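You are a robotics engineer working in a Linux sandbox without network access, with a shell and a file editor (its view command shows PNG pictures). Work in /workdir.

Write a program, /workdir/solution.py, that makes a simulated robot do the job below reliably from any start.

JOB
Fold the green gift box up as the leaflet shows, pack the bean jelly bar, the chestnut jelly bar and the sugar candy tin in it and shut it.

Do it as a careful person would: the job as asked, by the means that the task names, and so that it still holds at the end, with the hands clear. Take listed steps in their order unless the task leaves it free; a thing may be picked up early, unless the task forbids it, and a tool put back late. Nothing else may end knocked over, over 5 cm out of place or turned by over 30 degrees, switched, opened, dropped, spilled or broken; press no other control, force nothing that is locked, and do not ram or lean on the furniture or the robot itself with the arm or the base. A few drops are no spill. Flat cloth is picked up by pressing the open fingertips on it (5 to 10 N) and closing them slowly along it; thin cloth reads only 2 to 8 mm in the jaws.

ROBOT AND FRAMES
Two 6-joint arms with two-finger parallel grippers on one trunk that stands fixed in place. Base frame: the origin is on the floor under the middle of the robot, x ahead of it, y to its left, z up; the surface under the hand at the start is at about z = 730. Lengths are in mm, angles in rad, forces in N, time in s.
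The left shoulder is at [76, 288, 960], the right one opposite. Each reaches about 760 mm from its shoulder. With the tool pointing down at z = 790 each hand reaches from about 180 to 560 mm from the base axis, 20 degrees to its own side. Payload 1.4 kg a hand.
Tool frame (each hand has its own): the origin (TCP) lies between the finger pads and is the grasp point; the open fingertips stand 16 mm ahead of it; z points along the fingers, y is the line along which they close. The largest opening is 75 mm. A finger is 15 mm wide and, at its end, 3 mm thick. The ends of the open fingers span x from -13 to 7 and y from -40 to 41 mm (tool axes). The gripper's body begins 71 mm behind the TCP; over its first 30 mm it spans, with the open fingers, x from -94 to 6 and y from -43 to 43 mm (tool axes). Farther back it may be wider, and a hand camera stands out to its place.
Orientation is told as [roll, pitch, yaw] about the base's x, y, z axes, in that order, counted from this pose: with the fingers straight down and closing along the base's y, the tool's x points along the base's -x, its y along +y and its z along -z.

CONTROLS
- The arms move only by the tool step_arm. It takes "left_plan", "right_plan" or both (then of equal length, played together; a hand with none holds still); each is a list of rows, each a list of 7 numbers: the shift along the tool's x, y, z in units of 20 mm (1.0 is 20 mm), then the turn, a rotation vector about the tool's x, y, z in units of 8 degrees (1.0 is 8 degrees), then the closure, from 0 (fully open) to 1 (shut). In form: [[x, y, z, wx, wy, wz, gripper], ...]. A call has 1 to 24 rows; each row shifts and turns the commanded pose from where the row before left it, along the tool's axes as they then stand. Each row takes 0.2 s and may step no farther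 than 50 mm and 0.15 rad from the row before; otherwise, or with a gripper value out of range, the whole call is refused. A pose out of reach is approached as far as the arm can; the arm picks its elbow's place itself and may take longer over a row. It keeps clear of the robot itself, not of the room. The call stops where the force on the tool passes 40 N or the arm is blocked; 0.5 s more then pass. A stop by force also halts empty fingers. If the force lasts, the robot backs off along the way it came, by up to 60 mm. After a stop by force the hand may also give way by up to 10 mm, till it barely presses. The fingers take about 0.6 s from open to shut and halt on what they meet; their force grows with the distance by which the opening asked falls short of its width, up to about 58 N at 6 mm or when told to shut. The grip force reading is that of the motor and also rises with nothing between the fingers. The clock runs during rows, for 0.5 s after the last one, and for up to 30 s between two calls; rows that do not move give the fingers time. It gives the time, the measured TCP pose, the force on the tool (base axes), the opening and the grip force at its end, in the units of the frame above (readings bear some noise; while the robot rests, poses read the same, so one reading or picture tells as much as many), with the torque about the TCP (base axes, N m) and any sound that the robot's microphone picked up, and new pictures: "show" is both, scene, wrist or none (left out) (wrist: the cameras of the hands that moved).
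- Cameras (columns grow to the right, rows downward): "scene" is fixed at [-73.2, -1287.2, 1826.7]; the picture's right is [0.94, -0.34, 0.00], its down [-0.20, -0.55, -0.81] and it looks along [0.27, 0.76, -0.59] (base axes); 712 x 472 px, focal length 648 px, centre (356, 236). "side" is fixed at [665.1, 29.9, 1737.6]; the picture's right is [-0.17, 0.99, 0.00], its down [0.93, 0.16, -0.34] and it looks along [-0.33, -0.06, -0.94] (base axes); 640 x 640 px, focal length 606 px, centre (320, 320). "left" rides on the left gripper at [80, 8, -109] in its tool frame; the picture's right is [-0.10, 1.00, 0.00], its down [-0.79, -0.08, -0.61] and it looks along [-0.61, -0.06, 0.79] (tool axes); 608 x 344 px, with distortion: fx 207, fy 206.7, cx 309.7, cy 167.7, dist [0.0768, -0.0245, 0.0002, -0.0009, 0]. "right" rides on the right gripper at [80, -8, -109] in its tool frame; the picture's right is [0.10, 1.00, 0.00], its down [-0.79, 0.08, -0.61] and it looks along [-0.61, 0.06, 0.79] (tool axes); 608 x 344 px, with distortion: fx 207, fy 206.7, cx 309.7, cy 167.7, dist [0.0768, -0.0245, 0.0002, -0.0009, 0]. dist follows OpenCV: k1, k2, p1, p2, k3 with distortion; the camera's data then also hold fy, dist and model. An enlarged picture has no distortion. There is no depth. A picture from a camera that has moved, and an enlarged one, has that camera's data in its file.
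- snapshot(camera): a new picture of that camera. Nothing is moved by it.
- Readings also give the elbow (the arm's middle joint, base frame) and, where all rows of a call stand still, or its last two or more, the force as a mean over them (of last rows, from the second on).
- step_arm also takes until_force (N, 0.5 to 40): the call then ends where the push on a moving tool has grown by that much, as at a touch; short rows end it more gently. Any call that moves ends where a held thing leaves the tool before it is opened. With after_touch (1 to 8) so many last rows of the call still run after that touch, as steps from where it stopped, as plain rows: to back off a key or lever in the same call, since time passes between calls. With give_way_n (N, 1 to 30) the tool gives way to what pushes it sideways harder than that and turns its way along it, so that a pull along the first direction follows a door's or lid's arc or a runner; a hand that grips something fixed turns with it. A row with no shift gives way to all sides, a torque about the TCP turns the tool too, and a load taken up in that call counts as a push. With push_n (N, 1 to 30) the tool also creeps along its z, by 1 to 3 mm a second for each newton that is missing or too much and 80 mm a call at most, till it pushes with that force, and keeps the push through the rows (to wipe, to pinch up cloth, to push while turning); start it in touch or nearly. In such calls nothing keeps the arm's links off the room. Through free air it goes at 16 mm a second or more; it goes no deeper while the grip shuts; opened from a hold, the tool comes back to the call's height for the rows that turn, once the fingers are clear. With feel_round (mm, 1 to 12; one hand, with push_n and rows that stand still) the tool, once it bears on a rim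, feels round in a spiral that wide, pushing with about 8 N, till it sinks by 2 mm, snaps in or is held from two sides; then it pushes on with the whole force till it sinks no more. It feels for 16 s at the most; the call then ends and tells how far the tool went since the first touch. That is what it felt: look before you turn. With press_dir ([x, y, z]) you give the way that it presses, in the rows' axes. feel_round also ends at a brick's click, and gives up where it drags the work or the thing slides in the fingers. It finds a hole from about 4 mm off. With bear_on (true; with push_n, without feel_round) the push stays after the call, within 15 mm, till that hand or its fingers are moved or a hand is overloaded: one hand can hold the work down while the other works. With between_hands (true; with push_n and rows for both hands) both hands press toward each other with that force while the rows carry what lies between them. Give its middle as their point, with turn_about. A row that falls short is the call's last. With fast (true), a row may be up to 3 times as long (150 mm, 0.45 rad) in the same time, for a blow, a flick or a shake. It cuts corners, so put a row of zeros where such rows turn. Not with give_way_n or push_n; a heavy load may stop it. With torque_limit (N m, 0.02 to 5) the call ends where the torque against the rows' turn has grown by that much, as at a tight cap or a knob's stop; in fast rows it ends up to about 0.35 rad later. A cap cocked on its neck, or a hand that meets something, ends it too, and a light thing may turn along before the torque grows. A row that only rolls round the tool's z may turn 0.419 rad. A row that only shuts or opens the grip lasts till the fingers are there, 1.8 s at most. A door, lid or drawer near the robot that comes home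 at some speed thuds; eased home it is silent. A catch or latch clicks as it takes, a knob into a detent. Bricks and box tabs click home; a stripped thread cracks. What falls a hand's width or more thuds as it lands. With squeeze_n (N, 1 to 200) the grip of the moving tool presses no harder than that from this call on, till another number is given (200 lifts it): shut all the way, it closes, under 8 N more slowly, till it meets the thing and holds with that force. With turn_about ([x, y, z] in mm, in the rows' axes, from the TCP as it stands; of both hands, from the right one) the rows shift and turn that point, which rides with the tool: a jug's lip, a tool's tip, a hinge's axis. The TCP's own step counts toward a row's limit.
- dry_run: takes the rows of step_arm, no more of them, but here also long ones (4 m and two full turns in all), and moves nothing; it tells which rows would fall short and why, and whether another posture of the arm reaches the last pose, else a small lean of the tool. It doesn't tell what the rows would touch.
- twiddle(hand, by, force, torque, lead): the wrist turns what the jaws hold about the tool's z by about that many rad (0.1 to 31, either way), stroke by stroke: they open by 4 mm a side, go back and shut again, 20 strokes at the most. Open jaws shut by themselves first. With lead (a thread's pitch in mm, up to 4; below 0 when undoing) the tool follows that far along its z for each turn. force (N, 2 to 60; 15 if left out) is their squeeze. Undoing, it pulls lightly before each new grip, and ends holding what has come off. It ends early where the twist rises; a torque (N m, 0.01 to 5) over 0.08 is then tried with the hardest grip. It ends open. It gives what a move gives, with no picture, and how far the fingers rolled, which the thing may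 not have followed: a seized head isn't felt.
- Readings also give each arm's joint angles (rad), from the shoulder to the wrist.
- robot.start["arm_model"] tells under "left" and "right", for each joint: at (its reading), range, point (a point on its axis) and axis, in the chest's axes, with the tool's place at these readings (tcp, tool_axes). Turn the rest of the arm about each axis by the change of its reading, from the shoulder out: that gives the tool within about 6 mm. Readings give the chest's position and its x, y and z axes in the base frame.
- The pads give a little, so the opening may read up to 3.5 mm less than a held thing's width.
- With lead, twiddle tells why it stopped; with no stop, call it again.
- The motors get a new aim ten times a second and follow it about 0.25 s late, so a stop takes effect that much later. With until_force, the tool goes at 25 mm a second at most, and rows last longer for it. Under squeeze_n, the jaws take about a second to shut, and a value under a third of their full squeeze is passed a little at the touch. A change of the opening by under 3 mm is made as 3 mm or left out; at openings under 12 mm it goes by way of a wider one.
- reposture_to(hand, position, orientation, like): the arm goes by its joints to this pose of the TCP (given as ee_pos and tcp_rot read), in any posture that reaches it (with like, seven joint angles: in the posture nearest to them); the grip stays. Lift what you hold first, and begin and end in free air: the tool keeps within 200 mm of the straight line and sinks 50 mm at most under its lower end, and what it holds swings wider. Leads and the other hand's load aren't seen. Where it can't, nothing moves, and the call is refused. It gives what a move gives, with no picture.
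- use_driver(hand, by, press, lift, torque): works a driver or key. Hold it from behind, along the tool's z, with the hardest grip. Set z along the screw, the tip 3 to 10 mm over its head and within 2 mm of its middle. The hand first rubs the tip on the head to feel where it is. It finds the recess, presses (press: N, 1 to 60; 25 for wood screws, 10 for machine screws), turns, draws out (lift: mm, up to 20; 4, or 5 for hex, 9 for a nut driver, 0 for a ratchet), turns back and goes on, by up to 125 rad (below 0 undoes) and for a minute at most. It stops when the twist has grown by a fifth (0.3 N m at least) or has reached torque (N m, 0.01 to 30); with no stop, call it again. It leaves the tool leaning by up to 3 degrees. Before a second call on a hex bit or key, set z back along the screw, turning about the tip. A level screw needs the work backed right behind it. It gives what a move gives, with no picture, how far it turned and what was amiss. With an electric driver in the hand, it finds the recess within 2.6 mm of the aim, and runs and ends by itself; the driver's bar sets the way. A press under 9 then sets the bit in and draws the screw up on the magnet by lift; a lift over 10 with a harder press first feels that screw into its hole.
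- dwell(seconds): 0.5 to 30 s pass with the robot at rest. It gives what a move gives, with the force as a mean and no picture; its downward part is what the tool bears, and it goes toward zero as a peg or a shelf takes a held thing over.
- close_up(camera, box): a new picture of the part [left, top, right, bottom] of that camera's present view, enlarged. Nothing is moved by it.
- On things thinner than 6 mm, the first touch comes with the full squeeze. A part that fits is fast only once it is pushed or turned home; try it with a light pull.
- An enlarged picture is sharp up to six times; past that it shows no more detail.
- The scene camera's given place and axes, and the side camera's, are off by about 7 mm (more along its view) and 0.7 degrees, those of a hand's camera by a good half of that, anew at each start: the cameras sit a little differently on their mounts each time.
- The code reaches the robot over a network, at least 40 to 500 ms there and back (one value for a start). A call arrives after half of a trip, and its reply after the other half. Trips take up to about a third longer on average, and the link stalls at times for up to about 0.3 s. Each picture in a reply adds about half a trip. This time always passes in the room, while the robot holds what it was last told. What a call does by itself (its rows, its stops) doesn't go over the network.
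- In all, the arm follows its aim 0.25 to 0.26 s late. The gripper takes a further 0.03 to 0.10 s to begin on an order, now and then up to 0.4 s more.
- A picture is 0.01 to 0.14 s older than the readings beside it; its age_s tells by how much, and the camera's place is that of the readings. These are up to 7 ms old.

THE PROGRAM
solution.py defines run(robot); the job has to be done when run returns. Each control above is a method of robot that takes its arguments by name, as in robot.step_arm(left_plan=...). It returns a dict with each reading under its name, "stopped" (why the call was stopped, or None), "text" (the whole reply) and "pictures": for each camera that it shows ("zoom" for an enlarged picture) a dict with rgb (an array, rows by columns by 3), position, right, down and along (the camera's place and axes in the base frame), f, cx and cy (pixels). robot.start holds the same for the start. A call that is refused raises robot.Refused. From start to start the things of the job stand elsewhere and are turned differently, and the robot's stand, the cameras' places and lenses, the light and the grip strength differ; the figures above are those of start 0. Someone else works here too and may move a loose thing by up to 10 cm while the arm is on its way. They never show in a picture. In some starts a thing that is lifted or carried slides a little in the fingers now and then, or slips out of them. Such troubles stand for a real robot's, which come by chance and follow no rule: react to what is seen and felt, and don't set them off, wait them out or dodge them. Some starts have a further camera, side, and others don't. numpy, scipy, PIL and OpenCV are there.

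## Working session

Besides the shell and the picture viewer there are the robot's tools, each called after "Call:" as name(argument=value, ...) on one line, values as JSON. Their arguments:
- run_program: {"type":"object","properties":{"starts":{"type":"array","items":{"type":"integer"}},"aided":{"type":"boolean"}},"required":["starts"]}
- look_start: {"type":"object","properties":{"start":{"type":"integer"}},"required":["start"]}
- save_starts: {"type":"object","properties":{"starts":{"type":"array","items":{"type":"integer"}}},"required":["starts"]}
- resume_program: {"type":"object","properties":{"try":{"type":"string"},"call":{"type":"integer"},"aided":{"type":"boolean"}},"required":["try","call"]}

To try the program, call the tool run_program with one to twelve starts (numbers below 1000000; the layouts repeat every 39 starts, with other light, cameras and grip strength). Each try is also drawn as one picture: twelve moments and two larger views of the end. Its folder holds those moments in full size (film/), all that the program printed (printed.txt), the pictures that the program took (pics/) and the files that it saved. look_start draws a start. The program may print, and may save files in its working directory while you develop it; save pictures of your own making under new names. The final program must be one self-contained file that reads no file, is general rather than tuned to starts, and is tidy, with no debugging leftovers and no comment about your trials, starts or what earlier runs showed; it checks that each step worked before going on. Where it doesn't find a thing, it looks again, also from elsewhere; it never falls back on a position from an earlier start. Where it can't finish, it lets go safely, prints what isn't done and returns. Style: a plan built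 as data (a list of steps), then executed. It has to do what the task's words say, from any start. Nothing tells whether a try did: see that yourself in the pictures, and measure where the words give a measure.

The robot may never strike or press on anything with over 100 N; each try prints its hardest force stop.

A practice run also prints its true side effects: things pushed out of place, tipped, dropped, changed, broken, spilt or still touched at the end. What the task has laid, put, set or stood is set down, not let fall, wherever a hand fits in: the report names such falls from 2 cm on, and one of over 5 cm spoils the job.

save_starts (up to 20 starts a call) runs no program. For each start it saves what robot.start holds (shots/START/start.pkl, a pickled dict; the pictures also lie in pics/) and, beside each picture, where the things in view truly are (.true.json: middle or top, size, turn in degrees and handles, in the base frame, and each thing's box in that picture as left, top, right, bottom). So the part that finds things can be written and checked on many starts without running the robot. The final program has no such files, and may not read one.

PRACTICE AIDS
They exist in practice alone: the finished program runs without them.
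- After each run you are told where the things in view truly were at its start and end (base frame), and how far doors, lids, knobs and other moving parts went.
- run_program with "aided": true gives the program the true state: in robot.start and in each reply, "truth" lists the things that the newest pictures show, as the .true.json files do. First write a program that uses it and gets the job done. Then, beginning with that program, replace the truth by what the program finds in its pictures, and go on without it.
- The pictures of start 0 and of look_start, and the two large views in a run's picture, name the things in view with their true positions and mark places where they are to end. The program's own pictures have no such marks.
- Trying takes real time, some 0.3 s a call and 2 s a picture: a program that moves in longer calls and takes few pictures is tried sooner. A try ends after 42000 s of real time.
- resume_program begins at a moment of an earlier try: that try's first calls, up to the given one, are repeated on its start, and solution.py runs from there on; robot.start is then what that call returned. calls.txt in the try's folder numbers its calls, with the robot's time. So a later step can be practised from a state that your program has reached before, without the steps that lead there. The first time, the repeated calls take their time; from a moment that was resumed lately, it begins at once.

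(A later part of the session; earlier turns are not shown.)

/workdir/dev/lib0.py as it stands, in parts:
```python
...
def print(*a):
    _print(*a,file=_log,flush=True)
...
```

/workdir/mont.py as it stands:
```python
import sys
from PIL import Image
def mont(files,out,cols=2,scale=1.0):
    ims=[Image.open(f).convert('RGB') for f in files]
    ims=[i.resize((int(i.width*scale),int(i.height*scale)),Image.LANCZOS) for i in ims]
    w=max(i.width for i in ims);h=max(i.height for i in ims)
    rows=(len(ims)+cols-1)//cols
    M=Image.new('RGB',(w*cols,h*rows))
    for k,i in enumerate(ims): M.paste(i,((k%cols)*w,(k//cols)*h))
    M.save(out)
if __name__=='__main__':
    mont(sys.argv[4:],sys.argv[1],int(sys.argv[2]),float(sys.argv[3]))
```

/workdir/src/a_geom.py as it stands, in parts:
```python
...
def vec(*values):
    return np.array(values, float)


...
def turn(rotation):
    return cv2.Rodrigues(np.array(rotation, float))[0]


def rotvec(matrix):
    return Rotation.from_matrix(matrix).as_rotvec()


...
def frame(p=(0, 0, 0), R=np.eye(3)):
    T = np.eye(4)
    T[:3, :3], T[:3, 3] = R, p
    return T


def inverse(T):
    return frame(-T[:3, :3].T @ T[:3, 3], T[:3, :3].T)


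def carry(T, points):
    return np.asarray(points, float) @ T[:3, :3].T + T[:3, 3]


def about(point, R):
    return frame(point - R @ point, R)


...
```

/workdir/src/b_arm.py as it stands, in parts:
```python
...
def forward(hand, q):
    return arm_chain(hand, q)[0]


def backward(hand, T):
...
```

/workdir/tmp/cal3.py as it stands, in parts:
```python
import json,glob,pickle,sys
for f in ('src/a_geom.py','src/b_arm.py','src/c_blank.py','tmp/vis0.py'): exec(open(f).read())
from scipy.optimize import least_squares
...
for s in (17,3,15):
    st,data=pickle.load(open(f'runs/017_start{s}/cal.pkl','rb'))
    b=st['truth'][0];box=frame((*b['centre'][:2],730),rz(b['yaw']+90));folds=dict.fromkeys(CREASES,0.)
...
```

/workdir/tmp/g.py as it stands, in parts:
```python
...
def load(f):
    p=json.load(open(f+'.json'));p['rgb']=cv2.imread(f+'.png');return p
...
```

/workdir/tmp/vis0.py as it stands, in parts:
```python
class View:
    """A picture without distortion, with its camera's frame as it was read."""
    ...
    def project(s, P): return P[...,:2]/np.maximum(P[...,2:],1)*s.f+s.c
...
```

```bash
cd /workdir; cat > tmp/cal5.py <<'EOF'
import pickle
for f in ('src/a_geom.py','src/b_arm.py','src/c_blank.py'): exec(open(f).read())
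from scipy.optimize import least_squares
np.set_printoptions(precision=1,suppress=True,linewidth=220)
A=pickle.load(open('tmp/cal3.pkl','rb'))
for (s,h) in ((17,'left'),(3,'left'),(15,'right')):
    D=A[s,h]
    tm=np.mean([d['tau'] for d in D],0)*[0,1,1,0,0,0]
    def pred(x,d):
        dq=x[:6]+np.radians([0,.07,.07,.5,.5,.5])*(d['tau']-tm)
        return frame(x[12:15])@forward(h,d['q']+dq)@d['M']@frame(x[6:9],turn(x[9:12]))
    sig=np.r_[[.1]*6,[5]*3,[.01]*3,20,20,20]
    def res(x):
        r=[]
        for d in D:
            E=inverse(pred(x,d))@d['cam']
            r.append(d['L']@np.r_[E[:3,3],cv2.Rodrigues(E[:3,:3])[0][:,0]]/5)
        return np.r_[np.concatenate(r),x/sig]
    f=least_squares(res,np.zeros(15),x_scale=sig,loss='cauchy',f_scale=2,max_nfev=60);x=f.x
    print(s,h,np.degrees(x[:6]),x[6:9],x[12:])
    for d in D[:24:1]:
        T=d['cam']@inverse(d['M']);P=pred(x,d)@inverse(d['M'])
        print('  rms%.2f'%d['rms'],'q',np.degrees(d['q']).round(0),'true-read',T[:3,3]-forward(h,d['q'])[:3,3],'res',T[:3,3]-P[:3,3],np.degrees(rotvec(T[:3,:3]@P[:3,:3].T)))
EOF
time python3 tmp/cal5.py
```

```text
17 left [ 1.5 -0.2  0.7  7.7 -1.   0.7] [-0.6  4.1  1.6] [31.6 -1.  -7.6]
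  rms0.71 q [-37.  16. 115.  43.   9.  80.] true-read [-4.2 27.1  4.3] res [-12.9   0.4  10.6] [-1.9 -5.7 -1.9]
  rms0.23 q [-40.  37.  96.  34.  21.   4.] true-read [ 9.4 24.2 -6.9] res [-0.3 -0.2  0.6] [ 0.2 -0.   0.1]
  rms0.23 q [-20.  43.  76.  66.  -8.   8.] true-read [ 6.7 13.1  4.1] res [-0.5 -0.9  1. ] [ 0.3 -0.5  0. ]
  rms0.22 q [-28.  21. 108.  35.   4.   6.] true-read [ 4.2 18.4 -7.2] res [-0.2 -0.6  0.3] [ 0.1 -0.1  0.1]
  rms0.25 q [-16.  29. 103.  50. -12.  66.] true-read [ 5.3 15.4 -1.3] res [-0.7 -0.8  0.5] [ 0.2 -0.4 -0.1]
  rms0.30 q [-20.  30. 114.  24. -27.  50.] true-read [10.3 17.7 -6.3] res [-0.2  0.8  0.2] [0.2 0.1 0.1]
  rms0.23 q [-33.  18. 113.  37.  23.  56.] true-read [ 4.8 22.9 -7.5] res [-1.5 -1.   0.8] [ 0.3 -0.1  0.1]
  rms0.27 q [-52.  34.  87.  56.  19.  64.] true-read [16.3 30.7 -4.6] res [-1.3 -0.7 -0.4] [ 0.1 -0.2  0. ]
  rms0.28 q [-36.  50.  60.  76.  13.  34.] true-read [ 7.1 24.8 -0.7] res [-4.9  2.1 -2.5] [0.5 0.3 0.1]
  rms0.28 q [-11.  36. 102.  41. -25.  27.] true-read [ 7.5 10.5  1. ] res [-0.4 -0.9  1. ] [ 0.3 -0.2  0. ]
  rms0.25 q [-23.  21. 109.  44. -21. -40.] true-read [ 2.9 12.6 -1.8] res [ 0.5 -1.1 -0. ] [0.2 0.  0.1]
  rms0.34 q [-29.  20. 127.  10. -32.  11.] true-read [10.8 17.7 -8.7] res [ 0.3 -0.  -0.2] [0.1 0.1 0.1]
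  rms0.32 q [-45.  18. 123.  13.  10.  -3.] true-read [ 10.8  25.4 -13.7] res [ 0.3 -0.5 -0.7] [0.  0.2 0. ]
  rms1.22 q [-29.  43.  89.  31.  -9.  89.] true-read [-1.2  2.9  1.2] res [-10.7 -24.   16.9] [-8.5 -8.3 13.6]
  rms1.20 q [-35.  37.  88.  59. -19. -28.] true-read [ -0.5   7.4 -14.7] res [ -9.9 -11.4 -17.6] [-1.6 -0.9 -4.3]
  rms0.20 q [ -8.  34. 109.  54. -35.  37.] true-read [13.9  7.2  6.2] res [-1.  -1.1  0.2] [ 0.2 -0.1 -0.1]
  rms0.27 q [-41.  34.  87.  58.  19.  56.] true-read [11.1 25.9 -1.5] res [-0.9 -1.   0.5] [ 0.4 -0.2  0.2]
  rms0.26 q [ -8.  28. 111.  39. -29.  48.] true-read [ 8.6 10.4 -1.6] res [-0.2 -0.4  0.5] [ 0.2 -0.2  0. ]
  rms0.32 q [-12.  25. 138. -19. -28.  83.] true-read [  9.9  15.2 -19.8] res [-0.5 -0.   0.3] [ 0.2 -0.2  0. ]
  rms0.30 q [-34.   7. 128.  29.  -5. -19.] true-read [ 4.5 18.3 -7.6] res [ 0.2 -0.7 -0.1] [0.  0.3 0.1]
  rms0.20 q [-40.  55.  49.  72.  13.  33.] true-read [  2.3  34.  -14.8] res [-10.7   7.6 -10.5] [1.5 1.8 0.1]
  rms0.29 q [-15.  24. 131.  -1. -30.  46.] true-read [  8.6  13.7 -11. ] res [-0.7 -0.8  0.4] [ 0.2 -0.  -0.1]
  rms0.22 q [-18.  43.  84.  54.  -9.  35.] true-read [ 6.3 15.9  2.4] res [-0.4  0.2  2.2] [ 0.4 -0.3  0.2]
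  rms0.23 q [-27.  51.  59.  69.  12.  36.] true-read [ 5.  21.2 -0.5] res [-2.7 -0.1  1.5] [ 0.3 -0.4  0.2]
3 left [ 0.4 -0.6 -0.1 -2.8  0.1 -2. ] [-0.4 -6.4  0.1] [-13.1  -3.3  -2.3]
  rms0.27 q [-29.  17. 114.  42.   8.  72.] true-read [-4.  -9.7 -0.9] res [-0.5 -0.5  0.8] [0.4 0.  0. ]
  rms0.27 q [-34.  37.  96.  32.  19.  -1.] true-read [-2.6 -3.4 -2.1] res [-0.  -0.6 -0.7] [ 0.1 -0.   0.1]
  rms0.31 q [-14.  48.  69.  70.  -8.   3.] true-read [-3.7 -1.8 -5.9] res [ 0.5 -0.8 -0. ] [ 0.1 -0.2  0.1]
  rms0.30 q [-22.  23. 105.  36.   3.   0.] true-read [-2.4 -2.7 -1.2] res [ 0.4 -0.8  0.5] [ 0.1 -0.   0.2]
  rms0.28 q [-10.  33.  96.  53. -12.  60.] true-read [-4.2 -6.5 -2.2] res [-0.5 -0.7  0.8] [ 0.2 -0.  -0.1]
  rms0.32 q [-14.  34. 108.  30. -29.  43.] true-read [-4.3 -5.3 -1.2] res [0.3 0.5 0.5] [ 0.2 -0.   0.1]
  rms0.32 q [-26.  19. 112.  34.  22.  48.] true-read [-4.  -6.5 -0.6] res [-0.3 -1.   0.8] [ 0.4 -0.   0.1]
  rms0.24 q [-46.  32.  91.  53.  18.  58.] true-read [ -6.5 -11.   -3.3] res [-1.1 -1.9 -0.2] [0.4 0.  0.1]
  rms0.31 q [-30.  51.  58.  76.  13.  29.] true-read [-5.8 -6.3 -5.4] res [-0.9 -2.2 -0.2] [ 0.3 -0.2  0. ]
  rms0.34 q [ -6.  40.  94.  47. -25.  21.] true-read [-4.8 -2.8 -3.8] res [-0.1 -0.2  0.6] [ 0.2 -0.   0. ]
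  rms0.35 q [-17.  24. 104.  48. -21. -47.] true-read [ 0.5 -1.1 -3.6] res [ 0.3 -0.4  0.6] [0.2 0.1 0.1]
  rms0.30 q [-42.  80.  24.  84.  21. -28.] true-read [  7.8 -11.6   6.1] res [ 9.4 -9.4 10.4] [-2.1 -2.5  0.2]
  rms0.32 q [-22.  22. 123.  16. -34.   3.] true-read [-3.7 -5.8 -2.3] res [-0.4 -1.   0. ] [ 0.2 -0.  -0.2]
  rms0.29 q [-38.  18. 124.  11.   6. -10.] true-read [-1.7 -4.8  0.6] res [ 0.  -0.2  0.1] [ 0.1  0.1 -0. ]
  rms0.34 q [-24.  45.  85.  33. -11.  84.] true-read [-4.2 -9.4  1. ] res [-0.8 -0.9 -0.5] [ 0.4 -0.3 -0.2]
  rms0.31 q [-29.  38.  86.  61. -19. -34.] true-read [-1.5 -4.2 -7.1] res [-0.3 -1.2 -0.9] [ 0.2  0.  -0. ]
  rms0.24 q [ -2.  39. 101.  61. -33.  31.] true-read [-6.3 -4.2 -5.9] res [ 0.2 -0.5  0.1] [ 0.1 -0.2 -0.1]
  rms0.36 q [-35.  34.  88.  55.  19.  49.] true-read [-4.8 -7.7 -3.7] res [-0.3 -1.  -0. ] [ 0.4 -0.1  0.1]
  rms0.28 q [ -2.  33. 103.  45. -29.  42.] true-read [-5.3 -4.3 -1.5] res [-0.3 -0.3  1.4] [ 0.3 -0.  -0.1]
  rms0.28 q [ -6.  28. 132. -12. -32.  76.] true-read [-4.3 -5.7  5.2] res [-0.3  0.7  1.1] [ 0.4 -0.2  0.1]
  rms0.33 q [-26.   9. 126.  30.  -7. -28.] true-read [-0.9 -3.2 -1.1] res [-0.3 -0.6  0.5] [0.2 0.1 0.1]
  rms0.26 q [-35.  55.  49.  70.  13.  28.] true-read [-4.7 -5.2 -3.9] res [-0.4 -0.8 -0.3] [ 0.3 -0.1  0.1]
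  rms0.34 q [ -9.  28. 125.   6. -33.  38.] true-read [-4.6 -5.2  0.3] res [-0.5 -0.3  0.6] [ 0.2 -0.1 -0. ]
  rms0.29 q [-13.  47.  77.  58.  -9.  30.] true-read [-3.9 -2.5 -4. ] res [0.5 0.6 0.6] [ 0.3 -0.1  0.2]
15 right [ 0.1 -0.9  0.9 -4.3 -1.2 -1.5] [0.5 2.7 1.2] [-17.    1.2   0.3]
  rms0.28 q [  42.   33.  100.   22.    8. -105.] true-read [-4.7  4.7 10.6] res [-0.2  0.   0.1] [-0.1 -0.5 -0.1]
  rms0.31 q [52. 46. 76. 60. -2.  2.] true-read [-5.3 15.7  0.2] res [-0.2  0.3 -0.6] [-0.3  0.1 -0.1]
  rms0.19 q [ 38.  50.  69.  65.  -7. -82.] true-read [-1.8  9.3  3. ] res [-1.9  1.2  0.2] [-0.1 -0.1  0.1]
  rms0.22 q [ 36.  40. 101.   8.  25. -22.] true-read [-5.1  8.3 10.7] res [-1.   0.4  0.6] [ 0.1 -0.2  0.3]
  rms0.29 q [ 33.  40.  99.  45.  39. -71.] true-read [-5.3  4.9 -2.9] res [-1.3  0.1 -0.9] [ 0.  -0.1  0.1]
  rms0.28 q [35. 38. 95. 46. 44. 42.] true-read [-5.1  8.7  2.3] res [-0.3 -0.   0.2] [-0.1 -0.  -0.1]
  rms0.27 q [  57.   40.   90.   43.  -21. -100.] true-read [-5.  10.7  8.2] res [-0.3 -0.4 -1. ] [-0.2 -0.4  0.1]
  rms0.34 q [ 48.  57.  58.  82.  -7. -51.] true-read [-2.9 14.  -4.9] res [-1.3  1.1 -1.3] [ 0.  -0.4  0.1]
  rms0.24 q [ 35.  65.  40.  83.  28. -50.] true-read [-5.7  5.9 -4.4] res [-4.1 -1.8 -1. ] [ 0.  -0.1  0.1]
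  rms0.29 q [ 38.  30. 107.  23.  22. -73.] true-read [-11.   -1.3  -2.4] res [-8.  -7.3 -8.9] [-1.2  1.1 -0.1]
  rms0.26 q [ 53.  32. 103.  33. -18. -15.] true-read [-5.4 14.6  6.2] res [ 0.1  0.4 -0.4] [-0.1 -0.  -0. ]
  rms0.22 q [ 40.  30. 108.  42.  -0. -99.] true-read [-2.   7.   4.9] res [-1.1  0.1  0.1] [-0.1 -0.1  0.1]
  rms0.31 q [38. 34. 87. 53. -1. -6.] true-read [-2.6 10.8  3.9] res [-0.5 -0.3  0.4] [ 0.1 -0.1 -0.1]
  rms0.31 q [ 42.  42.  79.  59.  12. -35.] true-read [-1.9 10.9  0.6] res [-0.3  0.1 -0.1] [-0.  -0.1 -0. ]
  rms0.31 q [ 28.  56.  63.  61.  15. -29.] true-read [-1.2  6.6  1. ] res [-1.6 -0.7  0.6] [-0.  -0.2 -0.1]
  rms0.33 q [39. 50. 77. 52. 35. 10.] true-read [-3.6  9.7  0.2] res [ 0.1 -0.9 -0.5] [-0.1 -0.  -0. ]
  rms0.36 q [ 39.  19. 121.  17.   6.  -0.] true-read [-3.4 10.2  9.9] res [ 0.6 -0.   0.7] [ 0.  0. -0.]
  rms0.33 q [ 52.  52.  71.  71.  -8. -28.] true-read [-3.3 14.8 -4.6] res [ 0.1  0.1 -1.3] [ 0.2 -0.4 -0.3]
  rms0.32 q [ 33.  38.  97.  30.  18. -66.] true-read [-2.4  5.6  5.8] res [-0.9 -0.1  0.2] [ 0.1 -0.2  0.1]
  rms0.20 q [ 36.  22. 115.  11.  16.  -2.] true-read [-5.9  8.2 12.6] res [-0.9 -0.1  1.2] [-0.1 -0.2  0. ]
  rms0.31 q [46. 46. 70. 60. 31. 16.] true-read [-4.9 12.1  1.5] res [ 0.  -0.2 -0.5] [-0.1 -0.2 -0.1]
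  rms0.28 q [ 41.  47.  71.  56. -15.   4.] true-read [-5.4 14.4  4.1] res [-1.8  1.9  0.4] [-0.   0.   0.2]
  rms0.30 q [36. 43. 85. 63. 23. 21.] true-read [-3.5 12.  -1.8] res [-0.8  1.5  0.8] [-0.2 -0.4  0.1]
  rms0.32 q [ 48.  25. 106.  35.   1.  21.] true-read [-6.3 13.4  7. ] res [-0.   0.3  0.4] [-0.1  0.1 -0.1]
real	0m2.194s
user	0m2.156s
sys	0m0.109s
```

```bash
cd /workdir; cat > tmp/cal5.py <<'EOF'
import pickle
for f in ('src/a_geom.py','src/b_arm.py','src/c_blank.py'): exec(open(f).read())
from scipy.optimize import least_squares
np.set_printoptions(precision=2,suppress=True,linewidth=220)
A=pickle.load(open('tmp/cal3.pkl','rb'));X={}
for (s,h),D in A.items():
    D=[d for d in D if d['rms']<.5 and not d['short']]
    tm=vec(0,8.5,4.2,0,0,0)
    for mode in (0,1):
        def pred(x,d):
            q=backward(h,frame(x[12:15])@forward(h,d['q']))
            dq=x[:6]+mode*(x[15:21]*(d['tau']-tm)+x[21:27]*np.where(np.arange(6)%5==0,np.sign(d['qc']-d['qp']),np.tanh(d['tau']/.05))*[1,0,0,1,1,1])
            return about(vec(400,0,0),turn([0,0,x[27]]))@frame([x[28],x[29],0])@forward(h,q+dq)@d['M']@frame(x[6:9],turn(x[9:12]))
        sig=np.r_[[.1]*6,[5]*3,[.01]*3,20,20,20,[.02]*6,[.01]*6,.006,.4,.4]
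        def res(x):
            r=[]
            for d in D:
                E=inverse(pred(x,d))@d['cam']
                r.append(d['L']@np.r_[E[:3,3],cv2.Rodrigues(E[:3,:3])[0][:,0]]/5)
            return np.r_[np.concatenate(r),x/sig]
        f=least_squares(res,np.zeros(30),x_scale=sig,loss='soft_l1',f_scale=2,max_nfev=15);x=f.x
        e=np.array([carry(d['cam']@inverse(d['M']),(0,0,16))-carry(pred(x,d)@inverse(d['M']),(0,0,16)) for d in D])
        print(s,h[0],len(D),'c%.0f'%f.cost,'off',np.degrees(x[:6]).round(1),'m',x[6:9].round(1),np.degrees(x[9:12]).round(1),'b',x[12:15].round(0),*(['sag',np.degrees(x[16:20]),'play',np.degrees(x[[21,24,25,26]])] if mode else []),'rms',np.std(e,0))
        X[s,h]=x
pickle.dump(X,open('tmp/cal5.pkl','wb'))
EOF
time python3 tmp/cal5.py
```

```text
17 l 21 c531 off [ 1.8  1.3 -0.6  8.3 -0.5  0.2] m [-0.2  2.1  1.2] [-0.1 -0.  -0. ] b [31. -4. -1.] rms [2.17 1.77 2.4 ]
17 l 21 c380 off [ 1.3  1.1 -0.4  7.8 -0.7  0.7] m [0.2 2.7 1.7] [-0.2  0.1  0.1] b [31.  0. -2.] sag [0.02 0.03 0.39 0.03] play [-0.07  0.15 -0.03 -0.01] rms [2.15 1.76 2.4 ]
17 r 24 c142 off [ 0.5 -0.2  0.9 -1.3  0.5 -2.4] m [3.8 6.  2.5] [-0.3 -0.1 -0.2] b [ 2. -6. -0.] rms [0.79 0.68 0.74]
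17 r 24 c94 off [ 0.3 -0.3  0.8 -1.1  0.5 -2.4] m [3.4 5.3 3.6] [-0.3 -0.  -0.1] b [ 1. -5. -0.] sag [0.04 0.08 0.12 0.08] play [-0.07  0.07  0.1   0.04] rms [0.71 0.48 0.7 ]
3 l 24 c417 off [ 0.5 -0.4 -0.2 -2.8  0.1 -2. ] m [-0.5 -5.7 -1. ] [-0.1 -0.1  0.1] b [-13.  -3.  -2.] rms [2.12 1.92 1.95]
3 l 24 c340 off [ 0.5 -0.1 -0.2 -3.2  0.3 -2.1] m [ 0.  -4.4 -1.3] [-0.1 -0.1 -0. ] b [-15.  -4.  -2.] sag [-0.01  0.23  0.19 -0.52] play [-0.08  0.04  0.08 -0.04] rms [2.03 1.62 1.95]
3 r 23 c186 off [ 1.2  0.3  0.6 -0.6 -3.  -0.2] m [-0.1 -1.4 -3.2] [ 0.  -0.4 -0.2] b [ 6. -2.  2.] rms [0.85 0.81 0.85]
3 r 23 c93 off [ 1.3 -0.3  0.8 -0.4 -3.  -0.2] m [ 0.7 -2.7 -1.3] [-0.1 -0.5 -0.3] b [ 6. -3.  1.] sag [0.08 0.   0.38 0.74] play [-0.11  0.09  0.01 -0.01] rms [0.6  0.41 0.82]
15 l 24 c124 off [-0.4  0.4  0.5 -2.9 -0.   2.3] m [ 0.1  0.7 -6.8] [-0.6  0.1  0. ] b [-5.  6.  5.] rms [0.63 0.78 0.87]
15 l 24 c61 off [-0.7 -1.   1.2 -2.4  0.   2.4] m [ 0.4  2.1 -5.9] [-0.5  0.  -0. ] b [-2.  6. -2.] sag [ 0.13 -0.01  0.11 -0.89] play [-0.06  0.09  0.23 -0.03] rms [0.47 0.66 0.83]
15 r 24 c356 off [ 0.  -0.5  1.3 -5.  -1.5 -1.4] m [ 0.3  4.  -0.3] [-0.1 -0.1 -0. ] b [-17.   3.   3.] rms [1.85 1.68 1.94]
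15 r 24 c288 off [ 0.3 -1.2  1.1 -4.4 -1.3 -1.6] m [0.3 4.1 0.8] [-0.  -0.1 -0.1] b [-16.   1.  -1.] sag [0.09 0.04 0.35 0.18] play [-0.1  -0.    0.06  0.02] rms [1.79 1.5  1.9 ]
real	0m27.660s
user	0m27.676s
sys	0m0.059s
```

```bash
cd /workdir; cat > tmp/t.py <<'EOF'
import pickle,numpy as np
np.set_printoptions(precision=1,suppress=True,linewidth=220)
A=pickle.load(open('tmp/cal3.pkl','rb'))
for k,ii in (((17,'left'),(8,20,23,1,2)),((3,'left'),(11,12,13)),((15,'right'),(8,9,10,11))):
    st,data=pickle.load(open(f'runs/017_start{k[0]}/cal.pkl','rb'));ds=[d for d in data if d['h']==k[1]]
    for i in ii:
        d=A[k][i];print(k,i,np.degrees(d['q']-d['qc']),np.degrees(d['qc']-d['qp']),d['F'],ds[i]['pic'].get('age_s'),round(ds[i]['rep']['t']-ds[i-1]['rep']['t'],1),d['n'])
print(ds[9]['rep']['text'])
EOF
python3 tmp/t.py
```

```text
(17, 'left') 8 [-0.   0.1  0.4 -0.2  0.3 -0.1] [ 16.1  15.9 -27.   19.9  -5.6 -30.1] [-2.7, 3.0, -0.7] 0.092 2.1 235
(17, 'left') 20 [ 0.1 -0.9  1.5 -0.6 -0.2 -0.2] [ -5.5  48.7 -80.8  43.5  18.1  52.7] [-6.0, 5.1, -1.3] 0.073 2.9 201
(17, 'left') 23 [ 0.1 -0.4  0.2 -0.5 -0.2 -0.3] [ -9.8   8.6 -25.8  15.6  21.2   1.6] [-2.0, 1.5, 0.6] 0.09 2.1 197
(17, 'left') 1 [ 0.1 -0.4  0.2 -0.2  0.   0. ] [ -2.9  21.2 -19.6  -8.4  11.1 -75.7] [-0.5, -0.5, 1.1] 0.083 3.7 207
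(17, 'left') 2 [-0.1 -0.3 -0.   0.   0.1 -0.2] [ 20.3   6.1 -19.   31.4 -28.9   3.4] [-4.6, 1.6, -0.8] 0.085 2.5 218
(3, 'left') 11 [ 0.1  0.7  1.8 -0.7 -0.2 -0.4] [-25.3  55.5 -82.8  36.2  42.2  19.9] [5.1, -6.3, -2.5] 0.026 2.5 268
(3, 'left') 12 [-0.2  0.3 -0.3  0.1 -0.  -0.3] [ 20.5 -57.1 101.2 -68.9 -55.5  30.5] [1.6, 0.5, -1.0] 0.023 3.2 240
(3, 'left') 13 [ 0.2 -0.4  0.2 -0.2 -0.4  0.2] [-16.7  -4.    1.1  -3.8  41.2 -13.3] [0.1, 0.6, 0.4] 0.034 2.5 273
(15, 'right') 8 [ 0.1 -1.5  2.8 -1.2 -0.2 -0. ] [-13.3   9.6 -21.2   2.4  34.5   1.4] [0.3, -0.4, 0.0] 0.034 2.3 205
(15, 'right') 9 [-0.1  0.5  1.  -0.2  0.3  0.4] [  3.  -36.9  69.  -61.   -6.5 -23.9] [-1.0, -1.7, -1.8] 0.038 1.9 258
(15, 'right') 10 [-0.1  0.   0.2 -0.1  0.2 -0.4] [ 14.6   2.4  -3.5   9.6 -39.9  59.3] [1.4, 0.7, -0.3] 0.034 3.5 239
(15, 'right') 11 [ 0.3  0.2  0.   0.  -0.5  0.1] [-13.3  -2.1   5.2   8.6  18.9 -85. ] [1.4, 0.0, 0.2] 0.052 4.1 177
t: 113.7
left_ee_pos: [297.2, 381.6, 978.2]
left_tcp_rot: [0.0, 0.003, 0.003]
left_contact_force: [0.7, -0.9, -0.3]
left_mean force: [0.25, -0.16, 0.18]
left_moment: [0.04, 0.03, 0.02]
left_grip_width: 75.0
left_grip_force: 0.0
left_joint angles: [-0.283, 0.082, 0.0, 1.747, 1.316, 1.573, -0.279]
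left_elbow: [100.1, 312.0, 1223.2]
right_ee_pos: [332.3, 39.0, 843.4]
right_tcp_rot: [0.447, 0.239, -0.499]
right_contact_force: [-1.0, -1.7, -1.8]
right_mean force: [0.12, -0.04, -1.22]
right_moment: [-0.01, 0.0, 0.04]
right_grip_width: 75.0
right_grip_force: 0.0
right_joint angles: [0.661, 0.531, 0.0, 1.866, 0.405, 1.194, 1.281]
right_elbow: [181.0, -206.1, 1187.8]
right joints allow a turn about the tool's z of: [0.698, -3.491]
chest position: [0.1, 0.0, 959.9]
chest axes: [[1.0, 0.0, 0.0], [0.0, 1.0, 0.0], [0.0, 0.0, 1.0]]
```

```bash
cd /workdir
cat > tmp/cal6.py <<'EOF'
import pickle
for f in ('src/a_geom.py','src/b_arm.py','src/c_blank.py','tmp/vis0.py'): exec(open(f).read())
from scipy.optimize import least_squares
np.set_printoptions(precision=1,suppress=True,linewidth=220)
A=pickle.load(open('tmp/cal3.pkl','rb'));X={}
for (s,h),D in A.items():
    D=[d for d in D if d['rms']<.5 and not d['short'] and np.degrees(abs(d['q']-d['qc'])).max()<.7 and abs(np.degrees(d['qc']-d['qp'])[2])<45 and np.degrees(d['q'][2])>62]
    tm=vec(0,8.5,4.2,0,0,0)
    for mode in (0,1):
        def pred(x,d):
            q=backward(h,frame(x[12:15])@forward(h,d['q'])) if mode==0 else d['q']
            dq=x[:6]+np.radians(vec(0,.07,.04,.35,.4,0)*(d['tau']-tm)+vec(0,0,0,.09,.06,0)*np.tanh(d['tau']/.05)-vec(.08,0,0,0,0,0)*np.sign(d['qc']-d['qp']))
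            return frame(x[12:15]*mode)@forward(h,q+dq)@d['M']@frame(x[6:9],turn(x[9:12]))
        sig=np.r_[[.1]*6,[5]*3,[.01]*3,20,20,20]
        def res(x):
            r=[]
            for d in D:
                E=inverse(pred(x,d))@d['cam']
                r.append(d['L']@np.r_[E[:3,3],cv2.Rodrigues(E[:3,:3])[0][:,0]]/5)
            return np.r_[np.concatenate(r),x/sig]
        f=least_squares(res,np.zeros(15),x_scale=sig,loss='soft_l1',f_scale=2,max_nfev=25);x=f.x
        e=np.array([carry(d['cam']@inverse(d['M']),(0,0,16))-carry(pred(x,d)@inverse(d['M']),(0,0,16)) for d in D])
        print(s,h[0],len(D),'c%.0f'%f.cost,'off',np.degrees(x[:6]),'m',x[6:9],np.degrees(x[9:12]),'b',x[12:15].round(0),'rms',np.std(e,0))
    M=D[0]['M']@frame(x[6:9],turn(x[9:12]))
    st,data=pickle.load(open(f'runs/017_start{s}/cal.pkl','rb'));vs=[View(d['pic']) for d in data if d['h']==h]
    im=np.mean([v.rgb[...,1] for v in vs],0).astype(np.float32);v=vs[0];I=inverse(M)
    def edge(P,dirn):
        ss=np.arange(-7,7,.1);q=v.project(carry(I,vec(*P)+ss[:,None]*vec(*dirn))).astype(np.float32)
        pr=cv2.remap(cv2.GaussianBlur(im,(0,0),.8),q[None,:,0],q[None,:,1],cv2.INTER_CUBIC)[0];return ss[5:-5][np.argmax(pr[10:]-pr[:-10])]
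    for y in (-1,1):
        print('     thick',np.array([t+edge((6,y*(37.5+t),z),(0,y,0)) for z,t in ((11,3),(5,4),(-2,5.5),(-10,7),(-20,11),(-30,15),(-40,20),(-48,23))]),
         'slant',np.array([x0-edge((x0,y*37.5,z),(-1,0,0)) for z,x0 in ((12,-6),(8,-10),(0,-18),(-10,-27),(-20,-36),(-30,-45))]),'tip',16+edge((5,y*39,16),(0,0,1)).round(1))
    X[s,h]=x
EOF
time python3 tmp/cal6.py
```

```text
17 l 14 c49 off [ 1.5 -0.6  1.6  7.3 -0.8  0.5] m [-0.1  3.4  2.2] [-0.2  0.1  0.2] b [34. -3. -6.] rms [0.8 0.6 0.5]
17 l 14 c48 off [ 1.5 -0.2  0.9  7.5 -1.1  0.6] m [-0.4  3.9  1.6] [-0.3  0.2  0.1] b [32. -1. -7.] rms [0.6 0.4 0.5]
     thick [ 3.   4.4  5.2  6.8 10.8 14.6 19.3 22.3] slant [ -7.2 -13.3 -16.8 -24.4 -32.2 -39.8] tip 15.8
     thick [ 3.6  4.8  6.   7.5 11.1 15.6 19.7 23.1] slant [ -5.   -6.4 -18.  -21.6 -32.4 -38.5] tip 15.6
17 r 17 c40 off [ 0.3 -0.5  0.6 -0.9  0.5 -2.4] m [4.6 5.  4.3] [-0.3 -0.2 -0.2] b [ 0. -6. -2.] rms [0.7 0.3 0.5]
17 r 17 c40 off [ 0.3 -0.5  0.6 -0.9  0.5 -2.4] m [4.6 5.  4.3] [-0.3 -0.2 -0.2] b [ 0. -6. -2.] rms [0.7 0.3 0.5]
     thick [ 2.   2.9  3.9  5.5  9.2 13.3 17.7 20.6] slant [-10.2 -16.3 -24.3 -31.5 -37.8 -41.1] tip 16.2
     thick [ 4.   4.8  6.3  7.9 11.5 15.9 20.2 23.8] slant [ -6.4  -6.2 -15.  -22.  -29.5 -38.5] tip 15.4
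3 l 16 c51 off [ 0.5 -0.3 -0.  -3.   0.2 -2.2] m [-0.4 -6.2  0.2] [-0.1 -0.1 -0. ] b [-13.  -3.  -1.] rms [0.4 0.3 0.6]
3 l 16 c53 off [ 0.5 -0.3 -0.2 -2.9  0.1 -2.2] m [-0.5 -6.   0.2] [-0.1 -0.1 -0. ] b [-14.  -4.  -1.] rms [0.4 0.3 0.6]
     thick [ 4.4  5.1  6.7  7.7 11.9 16.4 20.4 23.8] slant [ -5.5  -8.7 -15.1 -23.1 -30.8 -38.5] tip 16.6
     thick [ 3.9  5.   6.3  7.7 11.8 15.9 20.2 23.5] slant [ -3.9 -13.5 -15.9 -24.8 -30.  -38.6] tip 16.8
3 r 13 c50 off [ 1.  -0.1  0.9 -0.8 -3.  -0.1] m [ 0.1 -3.3 -1.2] [-0.1 -0.5 -0.3] b [ 5. -1.  3.] rms [0.6 0.4 0.7]
3 r 13 c50 off [ 1.  -0.1  0.8 -0.7 -3.  -0.1] m [ 0.2 -3.3 -1.1] [-0.1 -0.5 -0.3] b [ 5. -1.  2.] rms [0.6 0.4 0.7]
     thick [ 4.3  5.3  6.7  8.2 12.4 16.6 20.9 23.8] slant [ -6.6  -9.2 -20.1 -25.1 -31.1 -38.5] tip 19.3
     thick [ 5.3  6.1  7.7  9.9 13.7 18.2 22.6 26.2] slant [ -4.8 -10.3 -16.4 -23.1 -30.5 -38.5] tip 19.3
15 l 13 c44 off [-0.5 -0.2  0.9 -2.8 -0.   2.4] m [ 0.4  0.5 -4.5] [-0.5  0.1  0. ] b [-5.  6.  4.] rms [0.6 0.8 0.7]
15 l 13 c43 off [-0.6 -0.2  0.8 -2.8 -0.   2.4] m [ 0.4  0.5 -4.5] [-0.5  0.1  0. ] b [-5.  6.  4.] rms [0.5 0.7 0.7]
     thick [ 2.7  3.5  5.2  6.5 10.4 14.7 19.1 22.7] slant [-10.4 -13.7 -19.5 -26.9 -31.3 -39.2] tip 16.5
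     thick [ 3.9  4.7  6.2  7.3 11.4 15.6 19.9 23.2] slant [ -9.8  -7.8 -17.7 -20.5 -29.6 -38.7] tip 16.4
15 r 16 c45 off [ 0.3 -0.5  0.8 -4.7 -1.3 -1.6] m [0.6 2.3 2. ] [-0.1 -0.1 -0.1] b [-17.  -0.   4.] rms [0.6 0.5 0.5]
15 r 16 c45 off [ 0.2 -0.5  0.6 -4.6 -1.2 -1.6] m [0.7 2.3 1.9] [-0.1 -0.1 -0.1] b [-18.  -0.   3.] rms [0.6 0.5 0.5]
     thick [ 5.2  6.3  7.5  9.3 13.3 17.4 21.9 24.5] slant [ -5.6  -8.8 -14.1 -20.6 -29.5 -38.5] tip 19.1
     thick [ 4.4  5.2  6.6  8.3 12.9 17.2 21.4 25.1] slant [-10.  -13.1 -21.7 -26.3 -34.  -38.6] tip 20.2
real	0m7.522s
user	0m7.319s
sys	0m0.476s
```

```bash
cd /workdir
cat > tmp/t.py <<'EOF'
import json,glob,pickle,numpy as np
for s in range(20):
    T={}
    for f in glob.glob(f'shots/{s}/pics/*.true.json'):
        for t in json.load(open(f))['things']: T[t['name']]=t
    st=pickle.load(open(f'shots/{s}/start.pkl','rb'))
    g=lambda n:[int(v) for v in T[n]['centre'][:2]+[T[n]['yaw']]] if n in T else None
    b=g('green gift box');b[2]+=90
    print(s,b,'bean',g('bean jelly bar'),'chest',g('chestnut jelly bar'),'tin',g('sugar candy tin')[:2] if 'sugar candy tin' in T else None,'leaf',g('gift box leaflet'),T.get('gift box leaflet',{}).get('size'),np.round(st['left_ee_pos']),np.round(st['right_ee_pos']))
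EOF
python3 tmp/t.py; python3 mont.py tmp/a.png 2 0.9 shots/2/pics/*scene.png shots/8/pics/*scene.png shots/10/pics/*scene.png shots/11/pics/*scene.png
```

```text
0 [442, -143, 3] bean [308, 119, 151] chest [394, 86, -92] tin [454, -329] leaf None None [323.  74. 941.] [ 290. -163.  988.]
1 [349, 48, -2] bean [313, 372, -154] chest [470, 312, 45] tin [371, -162] leaf None None [310. 243. 991.] [272. -21. 941.]
2 [261, 85, -22] bean [236, 272, -22] chest [360, 344, 177] tin [241, -150] leaf None None [ 310.  355. 1013.] [271. -17. 941.]
3 [473, 74, -23] bean [447, 256, -31] chest [573, 283, 90] tin [448, -105] leaf None None [337. 206. 984.] [272. -18. 941.]
4 [463, -90, 258] bean [300, 18, 117] chest [417, 242, -51] tin [275, -147] leaf None None [315. 108. 942.] [ 314. -113.  943.]
5 [426, 49, 12] bean [460, 351, 149] chest [532, 250, -55] tin [545, -149] leaf None None [ 223.  500. 1004.] [ 266.  -62. 1002.]
6 [462, 65, -24] bean [346, 319, -1] chest [576, 226, -25] tin [549, -183] leaf None None [335. 206. 969.] [322. -93. 942.]
7 [347, -119, -20] bean [508, 128, 68] chest [278, 48, -164] tin [305, -313] leaf None None [270.  45. 942.] [ 328. -218.  942.]
8 [348, -50, 11] bean [276, 191, -135] chest [374, 272, -136] tin [343, -250] leaf None None [362. 156. 942.] [ 317. -102.  943.]
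9 [271, 27, 4] bean [211, 274, -25] chest [322, 267, -43] tin [329, -149] leaf None None [298. 257. 998.] [272. -35. 942.]
10 [486, 63, 173] bean [499, 284, -82] chest [592, 258, 74] tin [509, -166] leaf None None [281. 571. 942.] [324. -71. 942.]
11 [312, -97, 18] bean [414, 217, -109] chest [215, 101, -168] tin [247, -330] leaf None None [327.  63. 942.] [ 318. -233.  975.]
12 [455, 22, -29] bean [492, 307, 133] chest [542, 197, 104] tin [517, -219] leaf None None [ 276.  188. 1015.] [265. -63. 987.]
13 [377, 131, -27] bean [386, 407, 37] chest [319, 316, 21] tin [450, -87] leaf None None [299. 339. 942.] [272.   4. 941.]
14 [341, 89, -17] bean [431, 381, 159] chest [367, 271, 149] tin [261, -141] leaf None None [357. 312. 966.] [272.  -8. 941.]
15 [358, 36, 32] bean [360, 378, -32] chest [521, 300, -160] tin [410, -163] leaf None None [320. 227. 984.] [268. -45. 941.]
16 [322, 27, -19] bean [241, 302, 149] chest [401, 359, -171] tin [350, -218] leaf None None [310. 246. 988.] [269. -49. 979.]
17 [393, 41, 12] bean [400, 340, -83] chest [511, 240, -125] tin [324, -154] leaf None None [358. 225. 939.] [271. -29. 941.]
18 [522, 157, -45] bean [632, 342, -128] chest [510, 436, 132] tin [409, 4] leaf None None [378. 324. 941.] [270. -25. 943.]
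19 [431, 79, -36] bean [338, 320, 178] chest [261, 234, -99] tin [312, -164] leaf None None [314. 277. 976.] [327. -66. 942.]
```

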